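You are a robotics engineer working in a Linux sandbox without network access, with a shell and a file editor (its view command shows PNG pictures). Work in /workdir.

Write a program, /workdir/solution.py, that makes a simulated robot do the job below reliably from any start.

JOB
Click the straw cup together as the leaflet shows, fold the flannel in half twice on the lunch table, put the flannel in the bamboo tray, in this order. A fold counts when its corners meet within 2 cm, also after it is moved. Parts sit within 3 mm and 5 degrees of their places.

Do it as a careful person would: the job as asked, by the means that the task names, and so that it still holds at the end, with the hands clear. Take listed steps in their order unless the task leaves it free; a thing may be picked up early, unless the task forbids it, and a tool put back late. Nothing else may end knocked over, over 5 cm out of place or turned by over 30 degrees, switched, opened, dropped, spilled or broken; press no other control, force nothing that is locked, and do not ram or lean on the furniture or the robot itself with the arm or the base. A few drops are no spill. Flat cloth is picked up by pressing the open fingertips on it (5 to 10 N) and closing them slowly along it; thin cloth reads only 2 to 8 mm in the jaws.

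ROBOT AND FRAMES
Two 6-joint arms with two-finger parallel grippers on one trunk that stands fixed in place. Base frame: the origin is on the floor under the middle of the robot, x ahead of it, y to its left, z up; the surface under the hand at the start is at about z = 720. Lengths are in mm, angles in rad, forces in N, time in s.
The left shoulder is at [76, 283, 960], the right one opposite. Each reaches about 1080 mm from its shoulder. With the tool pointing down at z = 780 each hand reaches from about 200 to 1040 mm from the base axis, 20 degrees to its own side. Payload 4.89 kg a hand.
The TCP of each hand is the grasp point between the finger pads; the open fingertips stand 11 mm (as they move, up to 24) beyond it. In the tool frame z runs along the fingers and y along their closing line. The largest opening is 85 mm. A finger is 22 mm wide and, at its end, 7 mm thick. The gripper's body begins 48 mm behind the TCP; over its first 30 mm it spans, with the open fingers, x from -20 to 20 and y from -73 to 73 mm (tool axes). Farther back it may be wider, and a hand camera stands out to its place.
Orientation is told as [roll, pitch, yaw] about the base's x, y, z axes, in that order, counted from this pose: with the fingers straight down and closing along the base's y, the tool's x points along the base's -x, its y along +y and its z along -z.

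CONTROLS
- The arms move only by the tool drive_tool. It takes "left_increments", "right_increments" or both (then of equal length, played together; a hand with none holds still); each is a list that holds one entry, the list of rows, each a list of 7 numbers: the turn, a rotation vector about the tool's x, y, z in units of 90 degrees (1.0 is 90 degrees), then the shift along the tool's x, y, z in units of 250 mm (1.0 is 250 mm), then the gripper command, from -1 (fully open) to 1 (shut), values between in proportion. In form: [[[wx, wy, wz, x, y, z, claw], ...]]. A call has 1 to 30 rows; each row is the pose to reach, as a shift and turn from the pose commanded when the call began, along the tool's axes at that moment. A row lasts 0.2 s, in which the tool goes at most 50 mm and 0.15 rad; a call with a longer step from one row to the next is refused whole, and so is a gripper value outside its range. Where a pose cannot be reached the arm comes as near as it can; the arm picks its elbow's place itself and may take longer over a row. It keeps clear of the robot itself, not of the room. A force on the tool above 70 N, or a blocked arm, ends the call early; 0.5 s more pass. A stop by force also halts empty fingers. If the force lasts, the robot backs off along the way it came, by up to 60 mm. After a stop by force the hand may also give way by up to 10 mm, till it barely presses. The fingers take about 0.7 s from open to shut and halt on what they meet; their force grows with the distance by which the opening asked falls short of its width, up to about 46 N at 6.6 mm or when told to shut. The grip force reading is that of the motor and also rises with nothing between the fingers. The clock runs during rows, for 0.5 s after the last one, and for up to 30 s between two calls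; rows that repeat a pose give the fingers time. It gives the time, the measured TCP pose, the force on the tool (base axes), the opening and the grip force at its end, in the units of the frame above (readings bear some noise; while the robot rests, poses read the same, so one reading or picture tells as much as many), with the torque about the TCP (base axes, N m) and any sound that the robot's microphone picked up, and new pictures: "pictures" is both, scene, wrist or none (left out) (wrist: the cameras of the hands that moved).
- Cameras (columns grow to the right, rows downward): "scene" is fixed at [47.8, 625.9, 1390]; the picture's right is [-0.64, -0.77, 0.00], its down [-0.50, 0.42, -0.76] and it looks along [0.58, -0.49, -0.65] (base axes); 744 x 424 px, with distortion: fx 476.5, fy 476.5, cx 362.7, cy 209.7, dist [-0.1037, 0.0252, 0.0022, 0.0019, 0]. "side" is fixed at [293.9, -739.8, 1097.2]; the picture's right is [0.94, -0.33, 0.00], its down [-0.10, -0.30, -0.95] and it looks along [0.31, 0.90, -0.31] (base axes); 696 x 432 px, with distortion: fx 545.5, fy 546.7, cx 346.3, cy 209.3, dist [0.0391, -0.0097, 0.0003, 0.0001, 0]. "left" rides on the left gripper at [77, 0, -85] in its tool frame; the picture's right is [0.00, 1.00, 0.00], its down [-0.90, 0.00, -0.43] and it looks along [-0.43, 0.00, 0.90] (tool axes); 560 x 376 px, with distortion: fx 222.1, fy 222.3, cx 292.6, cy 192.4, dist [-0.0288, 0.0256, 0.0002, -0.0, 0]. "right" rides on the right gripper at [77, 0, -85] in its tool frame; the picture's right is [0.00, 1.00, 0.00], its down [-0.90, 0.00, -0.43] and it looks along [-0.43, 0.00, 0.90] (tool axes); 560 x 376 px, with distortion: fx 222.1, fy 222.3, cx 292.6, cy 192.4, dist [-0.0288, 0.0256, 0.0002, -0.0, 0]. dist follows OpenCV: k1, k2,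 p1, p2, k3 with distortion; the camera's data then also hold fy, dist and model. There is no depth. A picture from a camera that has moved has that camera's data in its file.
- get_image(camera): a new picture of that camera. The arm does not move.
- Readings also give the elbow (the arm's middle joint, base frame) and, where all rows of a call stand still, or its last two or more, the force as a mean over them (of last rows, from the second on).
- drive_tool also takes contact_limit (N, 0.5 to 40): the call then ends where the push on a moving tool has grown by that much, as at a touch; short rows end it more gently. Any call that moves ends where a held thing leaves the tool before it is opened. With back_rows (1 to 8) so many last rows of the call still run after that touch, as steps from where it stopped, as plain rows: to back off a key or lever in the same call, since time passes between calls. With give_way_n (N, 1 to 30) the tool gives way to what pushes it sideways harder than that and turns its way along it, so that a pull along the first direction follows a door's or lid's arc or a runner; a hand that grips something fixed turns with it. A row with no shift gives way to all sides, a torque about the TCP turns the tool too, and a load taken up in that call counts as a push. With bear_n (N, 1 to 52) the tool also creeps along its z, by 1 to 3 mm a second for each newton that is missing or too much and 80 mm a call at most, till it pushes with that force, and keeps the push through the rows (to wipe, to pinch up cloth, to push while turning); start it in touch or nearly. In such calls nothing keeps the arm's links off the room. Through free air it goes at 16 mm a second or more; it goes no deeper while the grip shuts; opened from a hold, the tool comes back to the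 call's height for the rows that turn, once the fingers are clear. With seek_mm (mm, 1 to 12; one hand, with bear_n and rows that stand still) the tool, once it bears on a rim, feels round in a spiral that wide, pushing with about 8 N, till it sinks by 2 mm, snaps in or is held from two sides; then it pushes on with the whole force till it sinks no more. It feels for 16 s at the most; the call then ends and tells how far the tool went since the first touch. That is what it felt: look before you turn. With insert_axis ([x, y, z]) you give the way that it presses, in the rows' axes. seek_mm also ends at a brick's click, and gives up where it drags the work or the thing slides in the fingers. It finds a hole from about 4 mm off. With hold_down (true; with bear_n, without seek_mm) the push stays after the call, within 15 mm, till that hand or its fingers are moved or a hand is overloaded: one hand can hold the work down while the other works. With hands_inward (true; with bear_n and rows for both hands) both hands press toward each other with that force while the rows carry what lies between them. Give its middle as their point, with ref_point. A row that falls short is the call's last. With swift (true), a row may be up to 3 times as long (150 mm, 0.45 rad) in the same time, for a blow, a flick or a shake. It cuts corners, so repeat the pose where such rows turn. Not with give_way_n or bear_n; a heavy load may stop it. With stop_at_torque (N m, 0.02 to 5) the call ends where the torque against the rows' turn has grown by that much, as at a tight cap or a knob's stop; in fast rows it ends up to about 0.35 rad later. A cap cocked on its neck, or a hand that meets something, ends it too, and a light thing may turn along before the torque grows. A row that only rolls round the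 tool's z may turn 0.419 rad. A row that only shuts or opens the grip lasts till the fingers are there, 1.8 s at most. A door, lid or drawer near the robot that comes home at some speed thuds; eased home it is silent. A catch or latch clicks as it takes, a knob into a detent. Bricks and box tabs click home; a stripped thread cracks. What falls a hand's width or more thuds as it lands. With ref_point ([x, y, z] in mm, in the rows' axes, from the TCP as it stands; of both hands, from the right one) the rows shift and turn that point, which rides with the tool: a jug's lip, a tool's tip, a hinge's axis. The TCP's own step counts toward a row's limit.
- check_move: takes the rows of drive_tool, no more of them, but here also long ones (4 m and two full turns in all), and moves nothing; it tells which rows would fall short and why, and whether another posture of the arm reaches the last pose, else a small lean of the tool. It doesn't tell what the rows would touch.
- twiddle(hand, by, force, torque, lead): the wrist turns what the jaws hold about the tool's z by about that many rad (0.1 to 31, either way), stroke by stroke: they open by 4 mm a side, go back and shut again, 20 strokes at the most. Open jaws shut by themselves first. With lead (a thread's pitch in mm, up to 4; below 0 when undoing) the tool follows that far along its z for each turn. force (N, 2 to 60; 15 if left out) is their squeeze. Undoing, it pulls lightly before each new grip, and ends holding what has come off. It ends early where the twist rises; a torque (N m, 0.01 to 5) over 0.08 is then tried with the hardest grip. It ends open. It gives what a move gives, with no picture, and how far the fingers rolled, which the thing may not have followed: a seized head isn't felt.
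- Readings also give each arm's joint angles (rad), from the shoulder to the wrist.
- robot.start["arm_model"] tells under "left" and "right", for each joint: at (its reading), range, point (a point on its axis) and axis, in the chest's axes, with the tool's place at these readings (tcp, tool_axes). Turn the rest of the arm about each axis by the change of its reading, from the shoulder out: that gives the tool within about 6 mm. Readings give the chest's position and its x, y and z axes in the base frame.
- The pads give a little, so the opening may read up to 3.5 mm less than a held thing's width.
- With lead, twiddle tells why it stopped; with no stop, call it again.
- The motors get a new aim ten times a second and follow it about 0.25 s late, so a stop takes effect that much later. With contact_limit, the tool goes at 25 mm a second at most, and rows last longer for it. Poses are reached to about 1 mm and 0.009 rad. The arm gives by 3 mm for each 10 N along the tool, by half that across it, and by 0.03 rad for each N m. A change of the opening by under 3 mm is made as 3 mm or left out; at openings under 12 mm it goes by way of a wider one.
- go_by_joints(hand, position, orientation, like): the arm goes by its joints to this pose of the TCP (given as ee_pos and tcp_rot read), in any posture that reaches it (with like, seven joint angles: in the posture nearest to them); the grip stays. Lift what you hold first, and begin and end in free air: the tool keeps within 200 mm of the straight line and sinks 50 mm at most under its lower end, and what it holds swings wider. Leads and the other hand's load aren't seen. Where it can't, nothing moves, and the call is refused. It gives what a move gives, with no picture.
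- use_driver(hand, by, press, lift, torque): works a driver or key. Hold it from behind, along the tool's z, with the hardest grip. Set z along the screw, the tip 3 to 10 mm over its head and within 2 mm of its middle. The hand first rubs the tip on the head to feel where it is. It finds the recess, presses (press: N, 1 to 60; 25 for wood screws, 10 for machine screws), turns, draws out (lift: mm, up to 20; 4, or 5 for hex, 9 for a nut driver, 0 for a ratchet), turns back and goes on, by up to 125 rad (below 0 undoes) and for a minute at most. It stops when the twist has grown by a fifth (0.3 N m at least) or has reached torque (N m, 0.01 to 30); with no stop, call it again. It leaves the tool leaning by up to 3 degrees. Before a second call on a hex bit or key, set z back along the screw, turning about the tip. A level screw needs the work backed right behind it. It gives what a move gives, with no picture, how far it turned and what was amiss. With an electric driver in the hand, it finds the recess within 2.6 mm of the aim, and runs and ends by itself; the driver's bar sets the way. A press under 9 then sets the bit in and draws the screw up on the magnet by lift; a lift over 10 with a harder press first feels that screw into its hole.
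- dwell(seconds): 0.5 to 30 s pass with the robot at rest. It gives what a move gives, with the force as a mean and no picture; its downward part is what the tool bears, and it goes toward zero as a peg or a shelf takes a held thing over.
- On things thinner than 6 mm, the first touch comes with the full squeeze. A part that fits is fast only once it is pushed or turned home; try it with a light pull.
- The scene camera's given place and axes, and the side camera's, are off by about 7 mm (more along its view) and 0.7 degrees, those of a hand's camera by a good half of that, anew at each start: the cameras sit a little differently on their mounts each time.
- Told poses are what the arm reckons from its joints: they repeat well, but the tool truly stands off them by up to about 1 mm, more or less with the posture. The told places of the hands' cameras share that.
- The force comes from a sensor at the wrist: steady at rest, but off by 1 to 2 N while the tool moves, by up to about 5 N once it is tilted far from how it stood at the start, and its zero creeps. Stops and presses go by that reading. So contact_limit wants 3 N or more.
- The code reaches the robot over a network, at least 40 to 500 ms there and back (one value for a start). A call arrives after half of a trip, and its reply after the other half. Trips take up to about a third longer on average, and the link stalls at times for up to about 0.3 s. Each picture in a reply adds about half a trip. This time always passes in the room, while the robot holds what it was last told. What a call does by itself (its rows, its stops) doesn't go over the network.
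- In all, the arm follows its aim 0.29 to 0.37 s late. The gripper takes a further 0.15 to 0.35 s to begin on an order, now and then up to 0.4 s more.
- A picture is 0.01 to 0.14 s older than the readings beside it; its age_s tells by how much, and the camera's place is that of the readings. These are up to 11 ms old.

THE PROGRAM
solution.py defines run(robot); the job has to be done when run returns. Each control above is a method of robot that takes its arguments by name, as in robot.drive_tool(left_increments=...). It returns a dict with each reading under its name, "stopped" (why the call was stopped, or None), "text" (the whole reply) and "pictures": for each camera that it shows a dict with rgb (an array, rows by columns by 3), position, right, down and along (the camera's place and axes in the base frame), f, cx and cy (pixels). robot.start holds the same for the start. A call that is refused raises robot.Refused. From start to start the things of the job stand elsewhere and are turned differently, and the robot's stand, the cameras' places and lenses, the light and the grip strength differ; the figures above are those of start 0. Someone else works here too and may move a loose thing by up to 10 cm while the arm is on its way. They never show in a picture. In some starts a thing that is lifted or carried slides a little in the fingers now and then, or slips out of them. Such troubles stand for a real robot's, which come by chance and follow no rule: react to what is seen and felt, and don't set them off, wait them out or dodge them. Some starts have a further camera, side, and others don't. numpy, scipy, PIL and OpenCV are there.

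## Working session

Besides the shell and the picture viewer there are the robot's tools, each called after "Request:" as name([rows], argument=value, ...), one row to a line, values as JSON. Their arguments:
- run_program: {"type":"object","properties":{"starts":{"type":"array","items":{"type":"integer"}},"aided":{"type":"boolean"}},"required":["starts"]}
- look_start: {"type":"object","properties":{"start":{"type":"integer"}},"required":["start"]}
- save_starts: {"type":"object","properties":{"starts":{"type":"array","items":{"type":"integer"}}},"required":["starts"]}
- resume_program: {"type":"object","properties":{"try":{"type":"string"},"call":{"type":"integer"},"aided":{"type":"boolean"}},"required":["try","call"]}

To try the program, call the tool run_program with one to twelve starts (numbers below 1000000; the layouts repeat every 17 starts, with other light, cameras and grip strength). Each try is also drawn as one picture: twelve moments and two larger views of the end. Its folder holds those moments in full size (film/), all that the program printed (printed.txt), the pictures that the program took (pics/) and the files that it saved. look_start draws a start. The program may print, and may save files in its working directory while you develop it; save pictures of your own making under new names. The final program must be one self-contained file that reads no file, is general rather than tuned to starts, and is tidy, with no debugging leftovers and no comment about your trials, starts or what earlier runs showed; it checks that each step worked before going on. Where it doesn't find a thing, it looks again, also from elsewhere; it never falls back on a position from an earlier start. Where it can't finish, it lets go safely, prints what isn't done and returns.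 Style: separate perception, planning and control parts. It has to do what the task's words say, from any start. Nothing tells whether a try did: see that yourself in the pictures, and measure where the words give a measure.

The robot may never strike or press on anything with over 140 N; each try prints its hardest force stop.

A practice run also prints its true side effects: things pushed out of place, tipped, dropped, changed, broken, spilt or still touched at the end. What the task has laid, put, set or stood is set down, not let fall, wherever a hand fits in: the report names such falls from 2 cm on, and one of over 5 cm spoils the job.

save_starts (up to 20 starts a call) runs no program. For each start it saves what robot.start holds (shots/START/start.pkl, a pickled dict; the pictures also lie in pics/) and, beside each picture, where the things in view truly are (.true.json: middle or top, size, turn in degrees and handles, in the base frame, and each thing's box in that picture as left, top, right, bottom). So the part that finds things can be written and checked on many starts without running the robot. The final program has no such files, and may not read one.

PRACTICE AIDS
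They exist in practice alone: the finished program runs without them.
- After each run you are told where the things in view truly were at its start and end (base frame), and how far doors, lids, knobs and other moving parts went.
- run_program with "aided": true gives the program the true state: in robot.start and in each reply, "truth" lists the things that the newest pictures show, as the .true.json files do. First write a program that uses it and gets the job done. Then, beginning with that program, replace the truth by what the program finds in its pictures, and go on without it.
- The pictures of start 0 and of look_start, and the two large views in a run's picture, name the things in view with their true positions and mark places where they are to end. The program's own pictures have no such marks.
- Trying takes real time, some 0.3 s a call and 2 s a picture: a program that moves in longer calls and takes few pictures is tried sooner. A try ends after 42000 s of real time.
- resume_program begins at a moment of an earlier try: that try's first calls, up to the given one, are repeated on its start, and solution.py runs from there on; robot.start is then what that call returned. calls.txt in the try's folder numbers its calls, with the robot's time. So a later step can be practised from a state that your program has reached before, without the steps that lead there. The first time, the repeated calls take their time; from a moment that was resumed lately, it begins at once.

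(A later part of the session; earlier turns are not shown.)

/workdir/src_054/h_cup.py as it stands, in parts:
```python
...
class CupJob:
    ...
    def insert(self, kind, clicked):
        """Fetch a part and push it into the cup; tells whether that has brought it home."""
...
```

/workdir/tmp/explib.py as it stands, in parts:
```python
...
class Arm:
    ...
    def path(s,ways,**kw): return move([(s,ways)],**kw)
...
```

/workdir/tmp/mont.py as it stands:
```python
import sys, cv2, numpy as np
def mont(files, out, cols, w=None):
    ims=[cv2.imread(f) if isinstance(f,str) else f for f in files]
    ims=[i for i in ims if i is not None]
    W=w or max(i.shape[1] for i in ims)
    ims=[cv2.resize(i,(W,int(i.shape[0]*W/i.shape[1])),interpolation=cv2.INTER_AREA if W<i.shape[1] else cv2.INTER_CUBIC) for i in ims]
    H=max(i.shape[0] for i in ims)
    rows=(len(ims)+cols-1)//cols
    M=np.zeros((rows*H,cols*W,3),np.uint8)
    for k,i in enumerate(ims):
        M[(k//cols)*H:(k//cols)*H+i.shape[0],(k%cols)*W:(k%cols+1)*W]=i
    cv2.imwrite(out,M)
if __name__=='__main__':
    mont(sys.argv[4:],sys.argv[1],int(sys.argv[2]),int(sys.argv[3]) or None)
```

```bash
cd /workdir && cat src/a_head.py src/e_plan.py; sed -n 1,140p src/c_parts.py
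```

```text
"""Assemble the straw cup, fold the flannel twice and put it in the bamboo tray.

Lengths are in mm and angles in degrees. x and y are those of the robot's base;
z is the height above the table top.
"""
import re
from collections import namedtuple
from contextlib import suppress
from dataclasses import dataclass, replace
from functools import partial
from itertools import combinations, product

import cv2
import numpy as np
from scipy.ndimage import map_coordinates
from scipy.optimize import least_squares, minimize
from scipy.spatial.transform import Rotation

# ---------------------------------------------------------------------------
# What is known of the robot and the things
# ---------------------------------------------------------------------------

TABLE_HEIGHT = 720.0
WIDE_OPEN = 85.0
CAMERA_PLACE = np.array([77.0, 0.0, -85.0])     # in the tool frame
SHOULDER_LEVEL, WRIST_LENGTH, WRIST_REACH = 240.0, 242.0, 897.0
GIVE = .3                                       # mm for each N along the tool
TRAVEL_LEVEL = 215.0

BOARD_SIDES, BOARD_THICKNESS = (165.0, 230.0), 8.0
HANDLE_MIDDLE, HANDLE_TOP = 55.0, 72.0
HANDLE_LOOP = ((38, 20), (48, 22), (58, 28), (65, 38), (66, 50), (63, 62), (56, 68), (48, 64), (42, 54), (38, 44))
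STAND_TOP = 45.0
CLICK_FORCE, SEATING_FORCE, SIDEWAYS_FORCE = 52.0, 22.0, 14.0

TRAY_SIDE, TRAY_RIM, TRAY_FLOOR = 204.0, 18.0, 5.0
CLOTH_SIDE = 292.0
BRINK = 8.0                                     # of the table, left out because the floor may look like the flannel
CORNER_FLAP, FIRST_FLAP, SECOND_FLAP = 52.0, 34.0, 52.0     # cloth taken between the fingers
# Where a fold sets its corner down, toward the robot and to the left of the corner below. The right one of the
# first fold stays short, because the second fold takes that layer round the inner, shorter way.
FIRST_FOLD_AIM = {1: (1.0, 10.0), -1: (9.0, 24.0)}
SECOND_FOLD_AIM = (-8.0, 17.0)
# A fold's arch in eight steps: the heights above its end, and how far each hand of the first one bows inward.
FIRST_ARCH = (37, 55, 65, 60, 42, 24, 15, 12)
SECOND_ARCH = (39, 55, 66, 69, 64, 51, 33, 12)
BOW = {1: (2, 4, 7, 9, 10, 7, 3, 0), -1: (7, 18, 31, 43, 45, 34, 13, 0)}
SECOND_HOLD = 30.0                              # how far from the near hem the second fold takes hold
PINNING_LEAN = -12.0
CARRYING_LEANS = (38.0, 32.0, 27.0, 22.0)       # the more the better, as far as the arm reaches
OVERHANG = 30.0                                 # of the packet's corner, so that a finger gets under it
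RELEASE = 27.0                                  # height at which the fingers let the packet's corner go
PACKET_TOP = 22.0                               # under a light touch
FINGER_ROOM = 42.0                              # that a pinch needs between a corner and the tray
ASTRAY = 23.0                                   # how far off the middle of the free strip the flat cloth may lie
CARRYING_HEIGHT = 205.0                         # at which the hanging packet clears the tray's rim

X, Y, Z = np.eye(3)


@dataclass(frozen=True)
class Kind:
    """A round part of the cup."""
    name: str
    section: tuple      # closed outline (radius, height), outer wall first
    creases: tuple      # corners of the section that show as edges from above
    colours: tuple      # ranges: least and most hue, least and most saturation
    seat: float         # height of its foot in the finished cup
    entry: float        # height of its foot where it starts to engage
    grip_at: float      # height of the fingertips above its foot
    grip_width: float
    opening: float      # jaws before the grip
    hidden: float = 0   # height below which something else usually covers it
    clicks: bool = False
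    contrast: tuple = None      # for a pale part: the mix of red, green and blue in which it stands out
    coloured: float = 0         # height below which its upright wall takes on the table's colour

    @property
    def height(self):
        return max(h for _, h in self.section)

    @property
    def radius(self):
        return max(r for r, _ in self.section)


HOLDER = Kind('holder', ((0, 0), (34, 0), (34, 46), (30.5, 46), (30.5, 8), (0, 8)), (2, 3),
              ((150, 186, .2, 1),), seat=0, entry=0, grip_at=44, grip_width=6, opening=44, hidden=14)
LINER = Kind('liner', ((0, 0), (30, 0), (30, 90), (27.5, 90), (27.5, 3), (0, 3)), (2, 3),
             ((0, 360, 0, .27),), seat=8, entry=46, grip_at=66, grip_width=60, opening=82, hidden=56,
             contrast=(0, 0, 1), coloured=89)
BAND = Kind('band', ((30.5, 0), (33.5, 0), (33.5, 14), (30.5, 14)), (),
            ((250, 320, .16, 1),), seat=46, entry=98, grip_at=3, grip_width=67, opening=85)
LID = Kind('lid', ((4.5, 0), (33, 0), (33, 14), (11, 14), (11, 28), (4.5, 28)), (5,),
           ((45, 66, .45, 1), (41, 66, .6, 1), (38, 66, .78, 1)),
           seat=89, entry=98, grip_at=15.5, grip_width=22, opening=48, clicks=True)
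STRAW = Kind('straw', ((0, 0), (4, 0), (4, 100), (8, 100), (8, 114), (4, 114), (4, 124), (0, 124)), (),
             ((186, 225, .2, 1),), seat=17, entry=117, grip_at=101, grip_width=16, opening=38, hidden=42,
             contrast=(-1, 0, 1), coloured=100)
MOUTHPIECE = Kind('mouthpiece', ((0, 0), (7.4, 0), (7.4, 16), (4.5, 30), (0, 30)), (),
                  ((322, 368, .2, 1),), seat=131, entry=141, grip_at=2.5, grip_width=15, opening=38, clicks=True)
COVER = Kind('cover', ((0, 0), (14.5, 0), (14.5, 65), (12, 68), (0, 68)), (),
             ((68, 125, .25, 1),), seat=101, entry=117, grip_at=40, grip_width=29, opening=52, clicks=True)
PARTS = (LINER, BAND, LID, STRAW, MOUTHPIECE, COVER)    # in the leaflet's order


class Trouble(Exception):
    """A step cannot be finished."""


# ---------------------------------------------------------------------------
# Geometry
# ---------------------------------------------------------------------------

def unit(v):
    v = np.asarray(v, float)
    return v / np.maximum(np.linalg.norm(v, axis=-1, keepdims=True), 1e-9)


def distance(a, b):
    """Distance as seen from above."""
    return float(np.hypot(a[0] - b[0], a[1] - b[1]))


def at(point, z):
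    return np.array([point[0], point[1], z], float)


def heading(v):
    return float(np.degrees(np.arctan2(v[1], v[0])))


def towards(angle):
    return np.array([np.cos(np.radians(angle)), np.sin(np.radians(angle)), 0.0])


def wrap(angle, period=360):
    return (angle + period / 2) % period - period / 2


def turn(axis, angle):
    return Rotation.from_rotvec(unit(axis) * np.radians(angle)).as_matrix()


def angle_between(a, b):
    return float(np.degrees(np.arccos(np.clip(unit(a) @ unit(b), -1, 1))))


def frame_on(axis):
    """Axes (as columns) whose third is the given one."""
    first = unit(np.cross(Y if abs(axis[1]) < .9 else X, axis))
    return np.column_stack([first, np.cross(axis, first), axis])


def pointing_down(yaw):
    """Tool axes with the fingers down; the camera is on the side of -towards(yaw)."""
    return turn(Z, yaw) @ np.diag([-1.0, 1.0, -1.0])


def leaned(axes, side, angle):
    """The tool axes with the wrist leaned toward a side."""
    return turn(np.cross(Z, side), angle) @ axes


def finger_reach(gap):
    """How far the fingertips stand beyond the TCP at this opening."""
    return 24 - 57.15 * (1 - np.sqrt(1 - (gap / 114.3 - .103) ** 2))


def hand_boxes(gap):
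    """Boxes (low corner, high corner) in the tool frame that cover camera, body, knuckles and fingers."""
    half, tip = gap / 2, finger_reach(gap)
    boxes = [((35, -28, -125), (105, 28, -72)),
             ((-40, -64, -170), (40, 64, -78)),
             ((-20, -half - 31, -78), (20, half + 31, -48))]
    for low, high, width, start, end in ((0, 9, 11, tip - 22, tip), (0, 15, 12, tip - 40, tip - 22),
                                         (0, 31, 20, -48, tip - 40)):
        boxes += [((-width, half + low, start), (width, half + high, end)),
                  ((-width, -half - high, start), (width, -half - low, end))]
    return np.array(boxes, float)


def box_corners(boxes):
    return boxes[:, :1] + np.array(list(product((0, 1), repeat=3))) * (boxes[:, 1:] - boxes[:, :1])


@dataclass(frozen=True)
class Body:
    """A part at a place: the middle of its foot and the direction of its axis."""
    kind: Kind
    foot: np.ndarray
    axis: np.ndarray

    def point(self, height):
        return self.foot + self.axis * height

    @property
    def middle(self):
        return self.point(self.kind.height / 2)

    @property
    def tilt(self):
        return angle_between(self.axis, Z)

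    @property
    def lying(self):
        return self.tilt > 40

    @property
    def lowest_seen(self):
        """Its height from which on nothing is likely to cover it."""
        return 0 if self.lying else self.kind.hidden

    def surface(self, spacing=5.0, lowest=0.0):
        """Points spread over its walls."""
        rings, section = [], np.array(self.kind.section, float)
        for a, b in zip(section, np.roll(section, -1, 0)):
            count = int(np.ceil(np.linalg.norm(b - a) / spacing))
            for r, h in a + np.outer((np.arange(count) + .5) / count, b - a):
                if h >= lowest:
                    t = np.linspace(0, 2 * np.pi, max(6, int(2 * np.pi * r / spacing)), endpoint=False)
                    rings.append(np.column_stack([r * np.cos(t), r * np.sin(t), np.full(len(t), h)]))
        return self.foot + np.vstack(rings) @ frame_on(self.axis).T

    def coloured_surface(self, spacing, lowest):
        return self.surface(spacing, lowest if self.lying else max(lowest, self.kind.coloured))

    def carried(self, origin, axes):
        """The body, given in a frame, in the coordinates that the frame is given in."""
        return Body(self.kind, origin + axes @ self.foot, axes @ self.axis)

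    def seen_from(self, origin, axes):
        return Body(self.kind, (self.foot - origin) @ axes, self.axis @ axes)


# ---------------------------------------------------------------------------
# Planning: where things are, and how the hand gets at them
# ---------------------------------------------------------------------------

Way = namedtuple('Way', 'place axes opening', defaults=(None, None, None))


class Scene:
    """What is known of the table."""

    def __init__(self):
        self.edge = None        # x of the table's near edge
        self.board = None
        self.stand = None       # foot of the straw's stand
        self.handles = 0.0      # heading of the holder's handles
        self.bodies = {}        # by kind, wherever they were last seen
        self.in_cup = []        # kinds that have been fitted

    def may_hold_a_part(self, place):
        left_end = self.board.corners[:, 1].max() + 230 if self.board else 300
        return self.edge < place[0] < self.edge + 445 and -850 < place[1] < left_end

    def inset(self, points):
        """How far these points lie inside the board's outline."""
        local = (np.atleast_2d(points) - self.board.centre) @ turn(Z, self.board.heading)
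        return (np.array(BOARD_SIDES) / 2 - np.abs(local[:, :2])).min(1)

    def level(self, points):
        """Height of the table or the board under these points."""
        return BOARD_THICKNESS * (self.inset(points) > -3)

    def sure_level(self, body):
        """Height of what a part stands on, or None near the board's edge."""
        inset = self.inset(body.middle)[0]
        return BOARD_THICKNESS if inset > 18 else 0.0 if inset < -18 - body.kind.radius else None

    def move_board(self, board):
        if self.stand is not None:
            spin = turn(Z, wrap(board.heading - self.board.heading, 180))
            self.stand = at(board.centre + spin @ (self.stand - self.board.centre), 0)
        self.board = board

    def place_cup(self, place):
        for kind in [HOLDER] + self.in_cup:
            self.bodies[kind] = Body(kind, at(place, kind.seat), Z)

    def board_edge(self):
        corners = self.board.corners
        return np.vstack([np.linspace(a, b, 70) for a, b in zip(corners, np.roll(corners, -1, 0))])

    def obstacles(self, *without):
        points = [body.surface() for kind, body in self.bodies.items() if kind not in without]
        if HOLDER in self.bodies and HOLDER not in without:
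            points += [handle_points(self.bodies[HOLDER], self.handles + a) for a in (-7, 0, 7)]
        if self.stand is not None:
            points.append([self.stand + 10 * towards(a) + STAND_TOP * Z for a in range(0, 360, 30)])
        return np.vstack(points)

    @property
    def cup(self):
        return self.bodies[HOLDER].foot

    @property
    def cup_face(self):
        """The part by which the cup is best known from above."""
        return next((kind for kind in (LID, LINER) if kind in self.in_cup), HOLDER)

    @property
    def cup_top(self):
        return max([HANDLE_TOP] + [kind.seat + kind.height for kind in self.in_cup])

    @property
    def free_spot(self):
        """A place beside the board that is free once the holder has left it."""
        return np.array([self.edge + 210, self.board.corners[:, 1].max() + 100, 0])

    @property
    def cloth_line(self):
        """y of the middle of the free strip between the board and the tray."""
        return self.board.corners[:, 1].max() + 197


def attitude(axes, azimuth):
    """Tool axes as a lean (rotation vector) and a yaw within half a turn of the azimuth."""
    lean = unit(np.cross(-Z, axes[:, 2])) * np.radians(angle_between(-Z, axes[:, 2]))
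    upright = Rotation.from_rotvec(-lean).as_matrix() @ axes
    return lean, azimuth + wrap(heading(-upright[:, 0]) - azimuth)


def nearest_yaw(closing_line, wanted):
    """The yaw nearest to the wanted one at which the fingers close along a line."""
    return wanted + wrap(heading(closing_line) - 90 - wanted, 180)


def overreach(way, base):
    """How much too far from the arm's base a pose lies."""
    wrist = way.place - WRIST_LENGTH * way.axes[:, 2] - at(base, SHOULDER_LEVEL)
    return max(0.0, np.hypot(*wrist[:2]) - np.sqrt(max(WRIST_REACH ** 2 - wrist[2] ** 2, 0)))


def within_reach(way, base):
    return way._replace(place=way.place + overreach(way, base) * unit(base - at(way.place, 0)))


def camera_above(place, height, yaw):
    return Way(at(place, height) - pointing_down(yaw) @ CAMERA_PLACE, pointing_down(yaw), WIDE_OPEN)


def camera_on(place, height, base):
    """The pose that shows a place clear of the fingers, from as nearly above as the arm reaches."""
    eye = at(base + unit(at(place, 0) - base) * min(distance(place, base), 750), height)
    ray = at(place, 0) - eye
    axes = turn(np.cross(-Z, ray), angle_between(-Z, ray)) @ leaned(pointing_down(0), X, 8)
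    return Way(eye - axes @ CAMERA_PLACE, axes, WIDE_OPEN)


def clearance(scene, obstacles, place, axes, gap):
    """Room around the hand; room above the table or the board counts fourfold."""
    boxes = hand_boxes(gap)
    local = (obstacles - place) @ axes
    local = local[((local > boxes[:, 0].min(0) - 15) & (local < boxes[:, 1].max(0) + 15)).all(1)]
    outside = np.maximum(boxes[:, None, 0] - local, local - boxes[:, None, 1])
    around = np.linalg.norm(outside.clip(0), axis=2) + outside.max(2).clip(max=0)
    corners = place + box_corners(boxes).reshape(-1, 3) @ axes.T
    return min(around.min(initial=15), 4 * (corners[:, 2] - scene.level(corners)).min())


def passing_height(obstacles, start, end, below, radius=55):
    """Lowest level for the TCP between two places, for a hand or load that reaches so far below it."""
    way = at(end, 0) - at(start, 0)
    offsets = (obstacles - start) * [1, 1, 0]
    off = np.linalg.norm(offsets - np.outer((offsets @ way / max(way @ way, 1)).clip(0, 1), way), axis=1)
    needed = obstacles[:, 2] + np.select([off < radius + 10, off < 125], [below + 12, -35], -1e3)
    return max(needed.max(), below + 22)


def grasps_from_the_top(body):
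    kind = body.kind
    swing = turn(np.cross(Z, body.axis), body.tilt)
    place = body.point(kind.grip_at + finger_reach(kind.grip_width) + (2 if kind is BAND and body.tilt > 5 else 0))
    return [Way(place, swing @ pointing_down(yaw), kind.opening) for yaw in range(-180, 180, 5)]


def by_the_handle(place, yaw):
    """The pose for the handle that points along the yaw, with the holder's foot at a place under the camera."""
    lift = HOLDER.grip_at + finger_reach(HOLDER.grip_width)
    return Way(place + HANDLE_MIDDLE * towards(yaw) + lift * Z, pointing_down(yaw))


def grasps_from_the_side(scene, body):
    """Across a lying part, with the wrist leaned toward its top end."""
    kind = body.kind
    spot, top_end = body.point(kind.grip_at + 10), heading(body.axis)
    grasps = []
    for lean, flip, skew, play in product((22, 32), (180, 0), (0, -10, 10), (18, 11)):
        axes = leaned(pointing_down(top_end + flip + skew), towards(top_end + skew), lean)
        lowest = scene.level(spot)[0] + 2 + 11 * np.sin(np.radians(lean))
        depth = min(10, spot[2] - lowest) / np.cos(np.radians(lean))
        grasps.append(Way(spot + axes[:, 2] * (depth - finger_reach(kind.grip_width)), axes, kind.grip_width + play))
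    return grasps


def grasps_across(scene, body):
    """Straight down on a lying part, only to move it."""
    kind = body.kind
    width = 8 if kind is STRAW else kind.grip_width
    spots = [body.point(share * kind.height) for share in ((.2, .35, .5, .65) if kind is STRAW else (.5,))]
    return [Way(at(spot, max(scene.level(spot)[0] + 2, spot[2] - 10) + finger_reach(width)),
                pointing_down(heading(body.axis) + flip), width + play)
            for spot, flip, play in product(spots, (180, 0), (18, 11))]


def plan_grasp(scene, body, base, wanted_yaw):
    """The grasp with most room for the hand, on the way in too, that lies nearest to the wanted yaw."""
    kind, azimuth = body.kind, heading(body.foot - base)
    obstacles = scene.obstacles(kind)
    if body.surface()[:, 2].min() < BOARD_THICKNESS / 2:
        obstacles = np.vstack([obstacles, scene.board_edge()])
    obstacles = obstacles[np.linalg.norm(obstacles - body.middle, axis=1) < 280]

    def room(grasp):
        return min(clearance(scene, obstacles, grasp.place - grasp.axes[:, 2] * back, grasp.axes, gap)
                   for back, gap in [(0, min(kind.grip_width, grasp.opening - 11))]
                   + [(back, grasp.opening) for back in (0, 25, 50, 100)])

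    def merit(grasp):
        askew = abs(grasp.axes[:, 1] @ body.axis)
        return (min(room(grasp), 5 if body.lying else 12) - 15 * askew - .3 * overreach(grasp, base)
                - .004 * abs(attitude(grasp.axes, azimuth)[1] - wanted_yaw))

    def best(grasps):
        return max((g for g in grasps if abs(attitude(g.axes, azimuth)[1] - azimuth) < 160), key=merit)

    if kind is HOLDER:
        return best(by_the_handle(body.foot, scene.handles + flip)._replace(opening=kind.opening) for flip in (0, 180))
    if not body.lying:
        return best(grasps_from_the_top(body))
    direct, across = best(grasps_from_the_side(scene, body)), best(grasps_across(scene, body))
    return across if room(direct) < min(1, room(across) - 2) else direct


def fitting_attitudes(scene, held, base):
    """Tool axes that hold the part upright over the cup, the best first."""
    cup, kind = scene.cup, held.kind
    azimuth, obstacles = heading(cup - base), scene.obstacles(kind)
    axis = pointing_down(0) @ held.axis
    upright = turn(np.cross(axis, Z), angle_between(axis, Z)) @ pointing_down(0)

    def merit(axes):
        place = at(cup, kind.seat) - axes @ held.foot
        room = min(clearance(scene, obstacles, place, axes, gap) for gap in (kind.grip_width, kind.opening))
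        wrist_inward = -axes[:, 2] @ towards(azimuth + 180)
        return min(room, 12) - 6 * abs(wrist_inward) - .02 * abs(attitude(axes, azimuth)[1] - azimuth)

    options = [turn(Z, yaw) @ upright for yaw in range(0, 360, 15)]
    return sorted((a for a in options if abs(attitude(a, azimuth)[1] - azimuth) < 150), key=merit, reverse=True)


def assembly_spot(scene):
    """A free place near the table's edge, to the right of the board, where the cup is out of the way."""
    obstacles = scene.obstacles(HOLDER)
    right_end = scene.board.corners[:, 1].min()
    spots = [np.array([scene.edge + ahead, right_end - aside, 0]) for ahead in (100, 85) for aside in (60, 90, 120, 30)]
    return max(spots, key=lambda spot: min(np.linalg.norm((obstacles - spot)[:, :2], axis=1).min(), 105))


# ---------------------------------------------------------------------------
# Perception: the round parts
# ---------------------------------------------------------------------------

Outline = namedtuple('Outline', 'points pixels normals outer')


def meets_solid(kind, points, ways):
    """Which rays, given in the part's own frame, pass through its walls."""
    scale = 5
    solid = np.zeros((int(kind.height * scale) + 8, int(kind.radius * scale) + 8), np.uint8)
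    cv2.fillPoly(solid, [np.round(np.array(kind.section) * scale + [0, 3]).astype(np.int32)], 1)
    solid = cv2.erode(solid, np.ones((5, 5), np.uint8))
    steps = np.arange(1, np.hypot(kind.height, 2 * kind.radius), 1.2)
    along = points[:, None] + ways[:, None] * steps[:, None]
    row = np.clip(along[..., 2] * scale + 3.5, 0, solid.shape[0] - 1).astype(int)
    column = np.clip(np.hypot(along[..., 0], along[..., 1]) * scale + .5, 0, solid.shape[1] - 1).astype(int)
    return solid[row, column].any(1)


def outline(body, view, lowest=0.0):
    """The edges that a body shows in a view; outer marks those against the background."""
    axes = frame_on(body.axis)
    eye = (view.eye - body.foot) @ axes
    section = np.array(body.kind.section, float)
    sides = np.roll(section, -1, 0) - section
    faces = unit(sides[:, ::-1] * [1, -1])
    pieces = []
    for i, (r, h) in enumerate(section):
        if r > 0:
            t = np.linspace(0, 2 * np.pi, max(20, int(2.5 * r)), endpoint=False)
            out = np.column_stack([np.cos(t), np.sin(t), 0 * t])
            points = r * out + h * Z
            before, after = (f[0] * out + f[1] * Z for f in (faces[i - 1], faces[i]))
            a, b = (((eye - points) * n).sum(1) > 0 for n in (before, after))
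            keep = (a != b) | (a & b & (i in body.kind.creases))
            pieces.append((points[keep], np.cross(Z, out)[keep], (before + after)[keep]))
        if abs(faces[i, 0]) > .1 and r > 0:
            grazing = (r - faces[i, 1] * (eye[2] - h) / faces[i, 0]) / max(np.hypot(*eye[:2]), 1e-6)
            for sign in (1, -1) if abs(grazing) < 1 else ():
                out = towards(heading(eye) + sign * np.degrees(np.arccos(grazing)))
                count = int(np.ceil(np.linalg.norm(sides[i]) / 2.5))
                way = sides[i, 0] * out + sides[i, 1] * Z
                points = r * out + h * Z + np.outer((np.arange(count) + .5) / count, way)
                normal = faces[i, 0] * out + faces[i, 1] * Z
                pieces.append((points, np.tile(unit(way), (count, 1)), np.tile(normal, (count, 1))))
    points, tangents, normals = (np.vstack(p) for p in zip(*pieces))
    rays = unit(eye - points)
    keep = (points[:, 2] >= lowest) & ~meets_solid(body.kind, points, rays)
    outer = ~meets_solid(body.kind, points, -rays)
    points, tangents, normals = body.foot + points @ axes.T, tangents @ axes.T, normals @ axes.T
    pixels = view.project(points)
    across = unit(view.project(points + .1 * tangents) - pixels)[:, ::-1] * [1, -1]
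    across *= np.sign((across * (view.project(points + .1 * normals) - pixels)).sum(1) + 1e-12)[:, None]
    keep &= (pixels > 12).all(1) & (pixels < view.size - 12).all(1) & ~view.behind_hand(points)
    return Outline(points[keep], pixels[keep], across[keep], outer[keep])


def find_edges(body, view, reach, lowest):
    """For the body's outline: the model points, the edges found near them, their normals, weights.

    A wide reach looks for the border of the part's colour, a narrow one for the sharpest step.
    """
    kind, line = body.kind, outline(body, view, lowest)
    mask = view.mask(kind)
    offsets = np.arange(-reach - 1, reach + 1.01, .25 if reach < 3 else .5)
    across = line.pixels[:, None] + line.normals[:, None] * offsets[:, None]
    if reach >= 3 and not kind.contrast:
        profile = view.sample(cv2.GaussianBlur(mask, (0, 0), 1), across)
        step = (profile[:, :-4] - profile[:, 4:]) * line.outer[:, None]
        enough = .25
    else:
        along = line.normals[:, None, ::-1] * [.8, -.8]
        profile = np.stack([sum(view.sample(view.rgb[..., c], across + k * along) for k in (-1, 0, 1)) / 3
                            for c in range(3)], -1)
        change, offsets, enough = profile[:, :-6] - profile[:, 6:], offsets[1:-1], .07
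        if kind.contrast:
            step = change @ kind.contrast
        else:
            inside = np.maximum(*(view.sample(mask, line.pixels - k * line.normals) for k in (1.5, 3)))
            outside = view.sample(mask, line.pixels + 3.5 * line.normals)
            step = np.linalg.norm(change, axis=-1) * (~line.outer | (inside > .3) & (outside < .7))[:, None]
    offsets = offsets[2:-2]
    best = np.argmax(step * np.exp(-.5 * (offsets / reach) ** 2), 1).clip(1, len(offsets) - 2)
    rows = np.arange(len(best))
    for _ in range(4):      # climb to the top of that peak
        best = (best + np.argmax([step[rows, best + k] for k in (-1, 0, 1)], 0) - 1).clip(1, len(offsets) - 2)
    left, top, right = (step[rows, best + k] for k in (-1, 0, 1))
    good = (top > enough) & (top >= left) & (top >= right)
    shift = offsets[best] + (offsets[1] - offsets[0]) * (left - right) / (2 * (left - 2 * top + right) - 1e-9)
    found = line.pixels + line.normals * shift[:, None]
    return line.points[good], found[good], line.normals[good], np.minimum(top[good] / (4 * enough), 1)


@dataclass
class Guess:
    """A body with the doubt about it: shifts (mm) and turns (degrees) about a pivot, along given axes."""
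    body: Body
    shift: tuple
    turn: tuple = (0, 0, 0)
    axes: np.ndarray = None
    pivot: float = None
    lowest: float = None

    def __post_init__(self):
        kind = self.body.kind
        self.axes = np.eye(3) if self.axes is None else self.axes
        self.pivot = kind.height / 2 if self.pivot is None else self.pivot
        self.lowest = self.body.lowest_seen if self.lowest is None else self.lowest
        self.doubt = np.r_[self.shift, np.radians(self.turn)]
        self.free = self.doubt > 0

    def varied(self, values):
        change = np.zeros(6)
        change[self.free] = values * self.doubt[self.free]
        axis = Rotation.from_rotvec(self.axes @ change[3:]).apply(self.body.axis)
        pivot = self.body.point(self.pivot) + self.axes @ change[:3]
        return Body(self.body.kind, pivot - axis * self.pivot, axis)


def moved_along(points, old, new):
    """Points on a body after it has moved from one place to another."""
    swing = Rotation.from_rotvec(np.cross(old.axis, new.axis)).as_matrix()
    return new.foot + (points - old.foot) @ swing.T


def fit(guesses, views, reaches=(8, 4, 2, 1.2), calibrate=False):
    """Move the guessed bodies onto their edges; with calibrate, the camera's mount is found too."""
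    camera = views[0].camera
    mount_doubt = np.r_[2.5, 2.5, 6, [.005] * 3]
    ends = np.cumsum([0] + [g.free.sum() for g in guesses])
    values = np.r_[np.zeros(ends[-1]), camera.mount / mount_doubt if calibrate else []]

    def bodies(v):
        return [g.varied(v[a:b]) for g, a, b in zip(guesses, ends, ends[1:])]

    for reach in reaches:
        before = bodies(values)
        edges = [[find_edges(b, view, reach, g.lowest) for view in views] for b, g in zip(before, guesses)]
        spread = max(.35, reach / 4)
```

```bash
cd /workdir && cat > tmp/lm.py <<'E'
import sys,cv2,os
sys.path.insert(0,'/workdir/tmp')
from mont import mont
d,out,cols=sys.argv[1],sys.argv[2],int(sys.argv[3])
ims=[]
for n in sys.argv[4:]:
    f=[x for x in os.listdir(d+'/pics') if x.startswith('%03d_'%int(n)) and x.endswith('png')][0]
    i=cv2.imread(d+'/pics/'+f); cv2.putText(i,f,(5,20),0,.7,(0,0,255),2); ims.append(i)
mont(ims,out,cols,None if cols<=3 else 420)
E
python3 tmp/lm.py runs/055_start615 tmp/a.png 4 138 139 141 144 146 147 151 152 153 156 157 158 159 164 168 170 192 193 194 201; python3 tmp/lm.py runs/055_start616 tmp/b.png 4 112 113 114 118 120 121 125 126 127 130 131 132 134 139 143 145 169 170 171 178
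```

```text
(no output)
```

View /workdir/tmp/a.png

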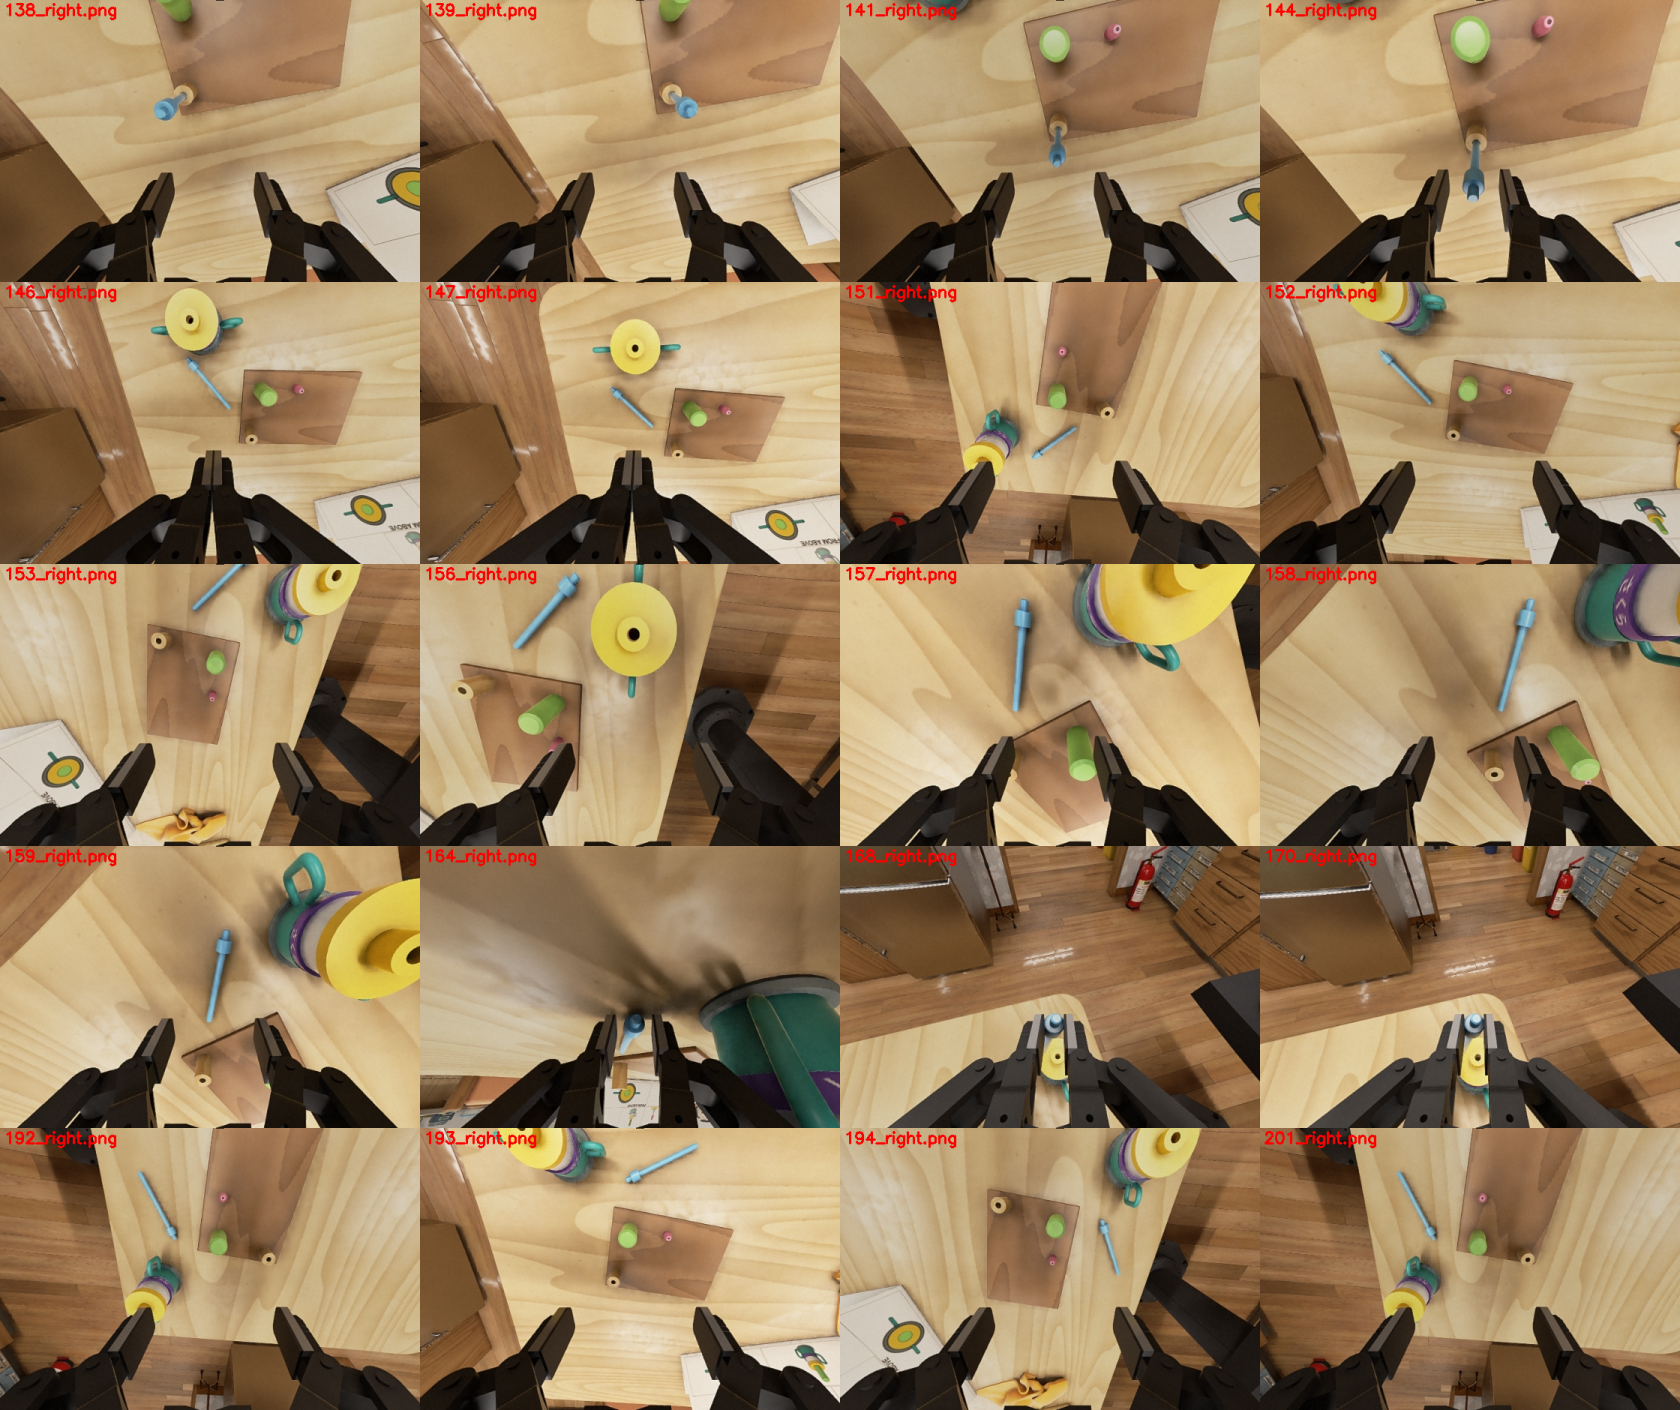

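View /workdir/tmp/b.png

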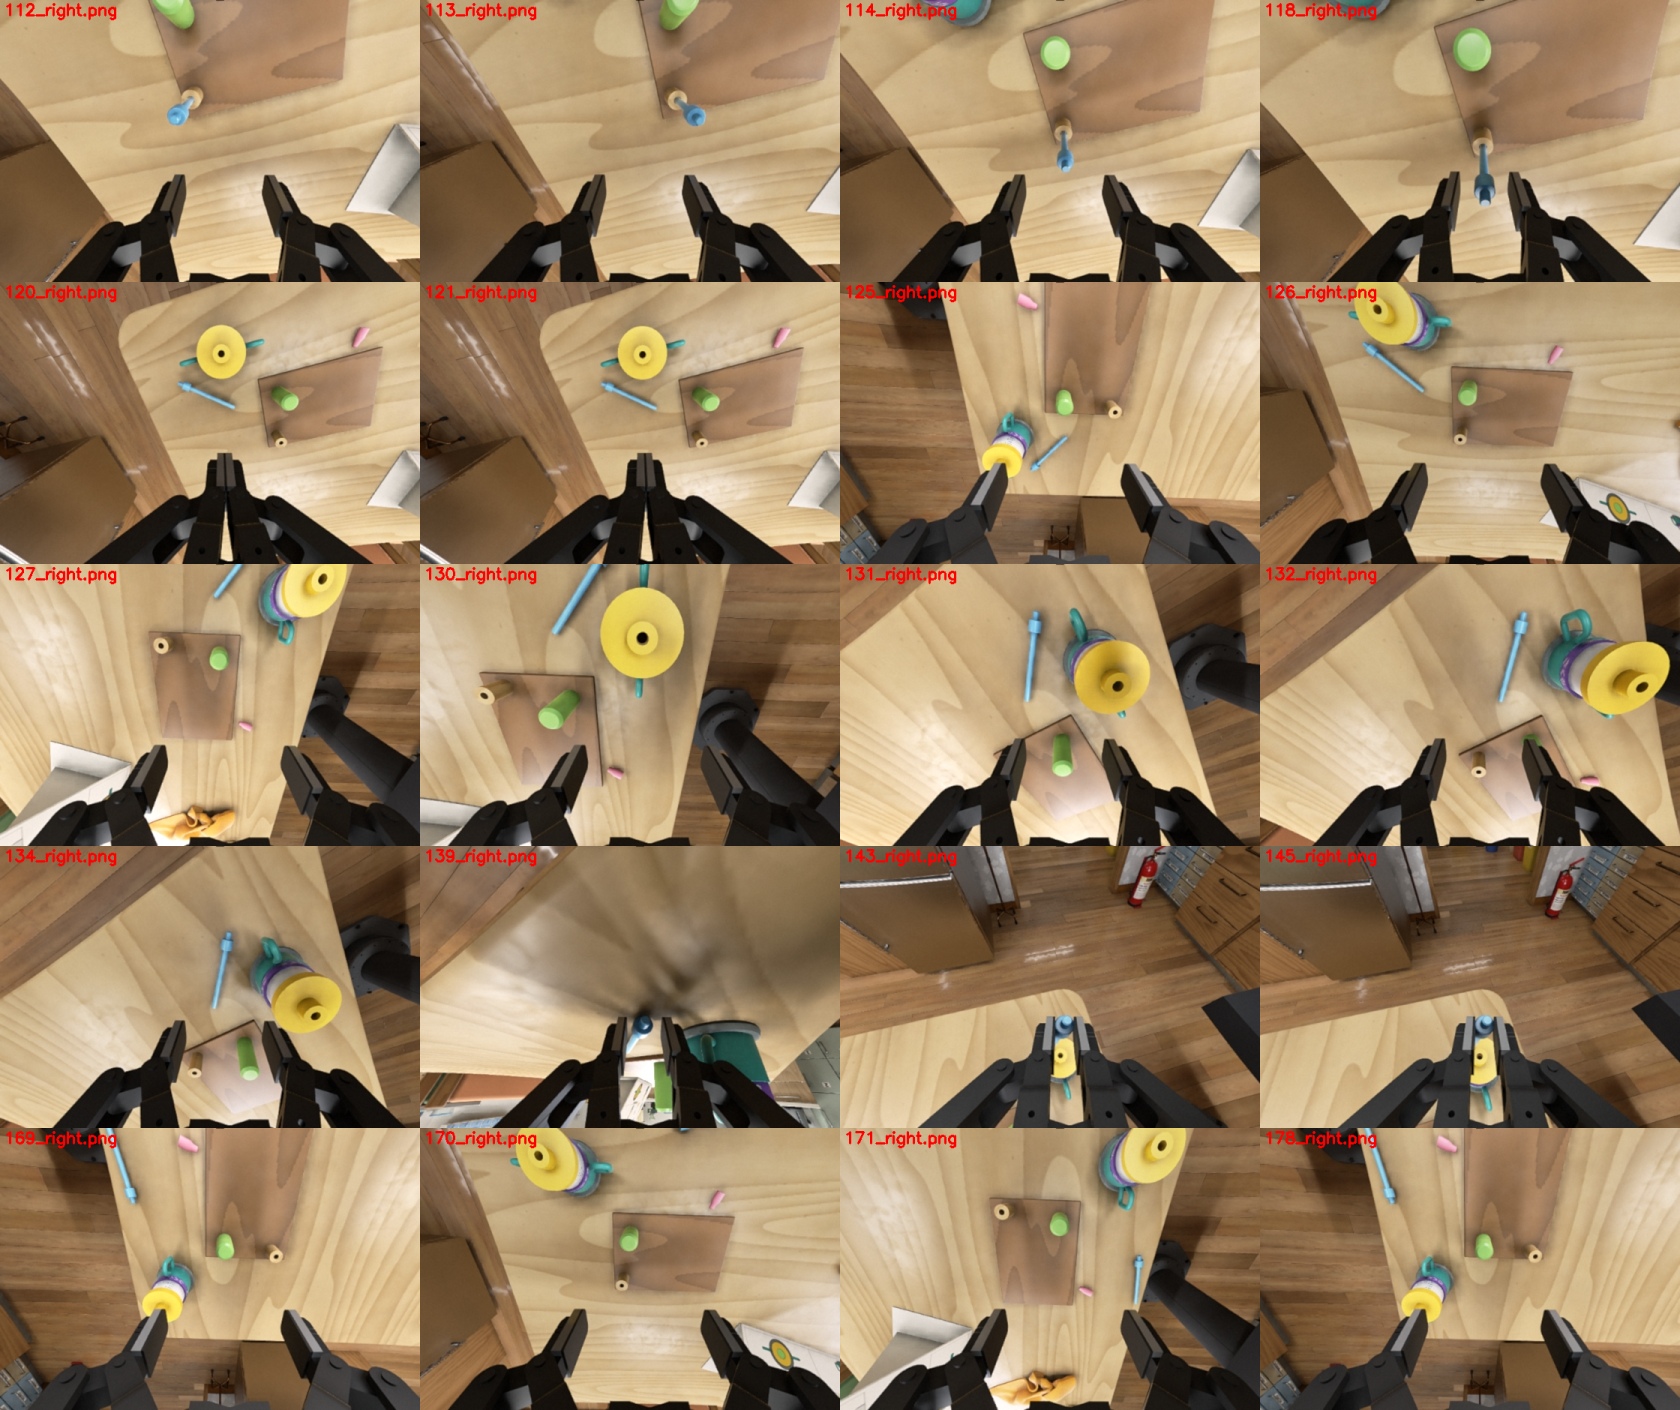

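```bash
cd /workdir && cp solution.py tmp/clean_055.py.txt && python3 tmp/build.py dbg cuponly && sed -n 140,330p src/c_parts.py
```

```text
2188 lines
        spread = max(.35, reach / 4)

        def errors(v):
            mount = v[ends[-1]:] * mount_doubt if calibrate else None
            out = [v]
            for old, new, found in zip(before, bodies(v), edges):
                for view, (points, pixels, normals, weights) in zip(views, found):
                    off = ((view.project(moved_along(points, old, new), mount) - pixels) * normals).sum(1) / spread
                    out.append(.5 * weights * np.sign(off) * np.sqrt(np.log1p(off ** 2)))
            return np.concatenate(out)

        values = least_squares(errors, values, method='lm', diff_step=None, max_nfev=12 * (len(values) + 1),
                               xtol=1e-3, ftol=1e-3).x
        if calibrate:
            camera.mount = values[ends[-1]:] * mount_doubt
    return bodies(values)


def sharpness(body, view, lowest):
    """The share of the body's outline that lies on edges in the picture."""
    points, found, normals, weights = find_edges(body, view, 1.2, lowest)
    close = np.abs(((view.project(points) - found) * normals).sum(1)) < 1.2
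    return (np.minimum(2 * weights, 1) * close).sum() / max(len(outline(body, view, lowest).points), 1)


def agreement(body, views, lowest=None):
    """Near 1 where the part's colour fills the body's outline and stops there; a pale part must show sharp edges."""
    kind = body.kind
    lowest = body.lowest_seen if lowest is None else lowest
    points = body.coloured_surface(max(2.5, kind.radius / 6), lowest)
    total = weight = 0.0
    for view in views:
        pixels, mask = view.project(points), view.mask(kind)
        others = np.max([view.mask(k) for k in (HOLDER,) + PARTS if k is not kind and k is not LINER], 0)
        in_sight = (pixels > 3).all(1) & (pixels < view.size - 3).all(1) & ~view.behind_hand(points)
        seen = in_sight & (view.sample(others, pixels) < .5)
        line = outline(body, view, lowest)
        if seen.mean() > .2 and line.outer.sum() > 5:
            around = line.pixels[line.outer] + 3.5 * line.normals[line.outer]
            score = view.sample(mask, pixels[seen]).mean() - view.sample(mask, around).mean()
            if kind.contrast:
                score = min(2 * score, sharpness(body, view, lowest))
            total, weight = total + seen.mean() * score, weight + seen.mean()
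    return total / max(weight, .4 * len(views))


def colour_fill(body, views):
    """A quick measure of how well the part's colour marks a body's place."""
    points = body.coloured_surface(max(4, body.kind.radius / 3), body.lowest_seen)
    around = points + (points - body.middle) * [.7, .7, 0]
    return sum(view.sample(view.mask(body.kind), view.project(points)).mean()
               - .5 * view.sample(view.mask(body.kind), view.project(around)).mean() for view in views)


def colour_patches(kind, view):
    """The middles of the largest patches in a part's colour."""
    mask = (view.mask(kind) * view.clear).astype(np.uint8)
    if kind is LINER:       # the fringes of the other parts are as pale as it is
        mask = cv2.morphologyEx(mask, cv2.MORPH_OPEN, np.ones((5, 5)))
    mask = cv2.morphologyEx(mask, cv2.MORPH_CLOSE, np.ones((3, 3)))
    _, _, stats, centres = cv2.connectedComponentsWithStats(mask)
    areas = stats[1:, cv2.CC_STAT_AREA]
    return [centres[i + 1] for i in np.argsort(-areas)[:6] if areas[i] >= 12]


def standing_at(kind, view, pixel, level):
    heights = {(kind.hidden + kind.height) / 2, (kind.coloured + kind.height) / 2}
    return [Body(kind, view.on_level(pixel, level + height) - height * Z, Z) for height in heights]


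def lying_at(kind, view, pixel, level):
    if kind in (HOLDER, BAND, LID):
        return []
    middle = view.on_level(pixel, level + kind.radius)
    return [Body(kind, middle - axis * kind.height / 2, axis) for axis in map(towards, range(0, 360, 15))]


def best_fit(guesses, views, count):
    """The agreement and the body for the best of the most promising guesses."""
    ranked = sorted(guesses, key=lambda guess: -colour_fill(guess.body, views))
    bodies = [(fit([guess], views)[0], guess.lowest) for guess in ranked[:count]]
    scored = [(agreement(body, views, lowest), body) for body, lowest in bodies]
    return max(scored + [(0.0, None)], key=lambda pair: pair[0])


def search(kind, views, allowed, last_seen=None):
    """The place, among those allowed, at which the loose part best explains all views; or None."""
    bodies = [body for view in views for pixel in colour_patches(kind, view) for place in (standing_at, lying_at)
              for body in place(kind, view, pixel, BOARD_THICKNESS / 2) if allowed(body.middle)]
    bodies += [last_seen] if last_seen else []
    score, best = best_fit([Guess(b, (15, 15, 4), (6, 6, 0)) for b in bodies if not b.lying], views, 3)
    lying_score, lying = best_fit([Guess(b, (15, 15, 4), (8, 8, 20)) for b in bodies if b.lying], views, 3)
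    if lying_score > .25:
        both_ways = [Body(kind, lying.middle + sign * lying.axis * (shift - kind.height / 2), sign * lying.axis)
                     for sign in (1, -1) for shift in (-.1 * kind.height, 0, .1 * kind.height)]
        lying_score, lying = best_fit([Guess(b, (15, 15, 4), (8, 8, 10)) for b in both_ways], views, 6)
    if lying_score > score + .03:
        score, best = lying_score, lying
    return best if score > .4 else None


def search_seated(kind, views, allowed):
    """Like search, for a part that is in its seat in the cup."""
    guesses = [Guess(body, (15, 15, 0)) for view in views for pixel in colour_patches(kind, view)
               for body in standing_at(kind, view, pixel, kind.seat) if allowed(body.middle)]
    score, best = best_fit(guesses, views, 4)
    return best if score > .4 else None


def settled(body, level=None):
    """A guess that takes a nearly upright part to stand on the table or the board; the straw may lean in its stand."""
    if level is None and body.tilt < 5:
        level = min((0.0, BOARD_THICKNESS), key=lambda z: abs(z - body.foot[2]))
    if level is None or body.lying:
        return Guess(body, (10, 10, 3), (8, 8, 8))
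    lean = 2 * (body.kind is STRAW)
    return Guess(Body(body.kind, at(body.point(body.kind.height * .7), level), Z), (10, 10, 0), (lean, lean, 0))


def fit_in_hand(held, view):
    """Where the fingers really hold a part, which may have slid down in them; both are given in the tool frame."""
    kind, expected = held.kind, held.carried(view.tcp, view.tool_axes)
    held_at = {'axes': view.tool_axes, 'pivot': kind.grip_at + 5, 'lowest': 0}
    doubt = ((1, .7, 2), (1.5, 1, 0)) if kind is STRAW else ((1.5, .2, 2), (.3, 2.5, 0))
    reaches = (8, 4, 2, 1.2) if kind is STRAW else (4, 2, 1.2)
    bodies = [fit([Guess(replace(expected, foot=expected.point(-slide)), *doubt, **held_at)], [view], reaches)[0]
              for slide in (0, 4, 8, 12)]
    body = bodies[np.argmax([sharpness(b, view, 0) + .1 * (b is bodies[0]) for b in bodies])]
    if kind is STRAW:
        tip = replace(body, kind=replace(STRAW, section=((0, 0), (4, 0), (4, 12), (0, 12))))
        tip, = fit([Guess(tip, (0, 0, 0), (1, 4, 0), **held_at)], [view], (10, 4, 2, 1.2))
        body = replace(tip, kind=STRAW)
    return body.seen_from(view.tcp, view.tool_axes)


def handle_points(holder, angle):
    """Points along both handles, for handles that point at this angle."""
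    radii, heights = np.transpose(HANDLE_LOOP)
    return np.vstack([holder.foot + np.outer(radii, sign * towards(angle)) + np.outer(heights, Z) for sign in (1, -1)])


def handle_heading(holder, views):
    angles = np.arange(-90, 90, 1.5)
    points = np.array([handle_points(holder, a) for a in angles])
    scores = sum(view.sample(cv2.GaussianBlur(view.mask(HOLDER), (0, 0), 2), view.project(points)).sum(1)
                 for view in views)
    return float(angles[np.argmax(scores)])
```

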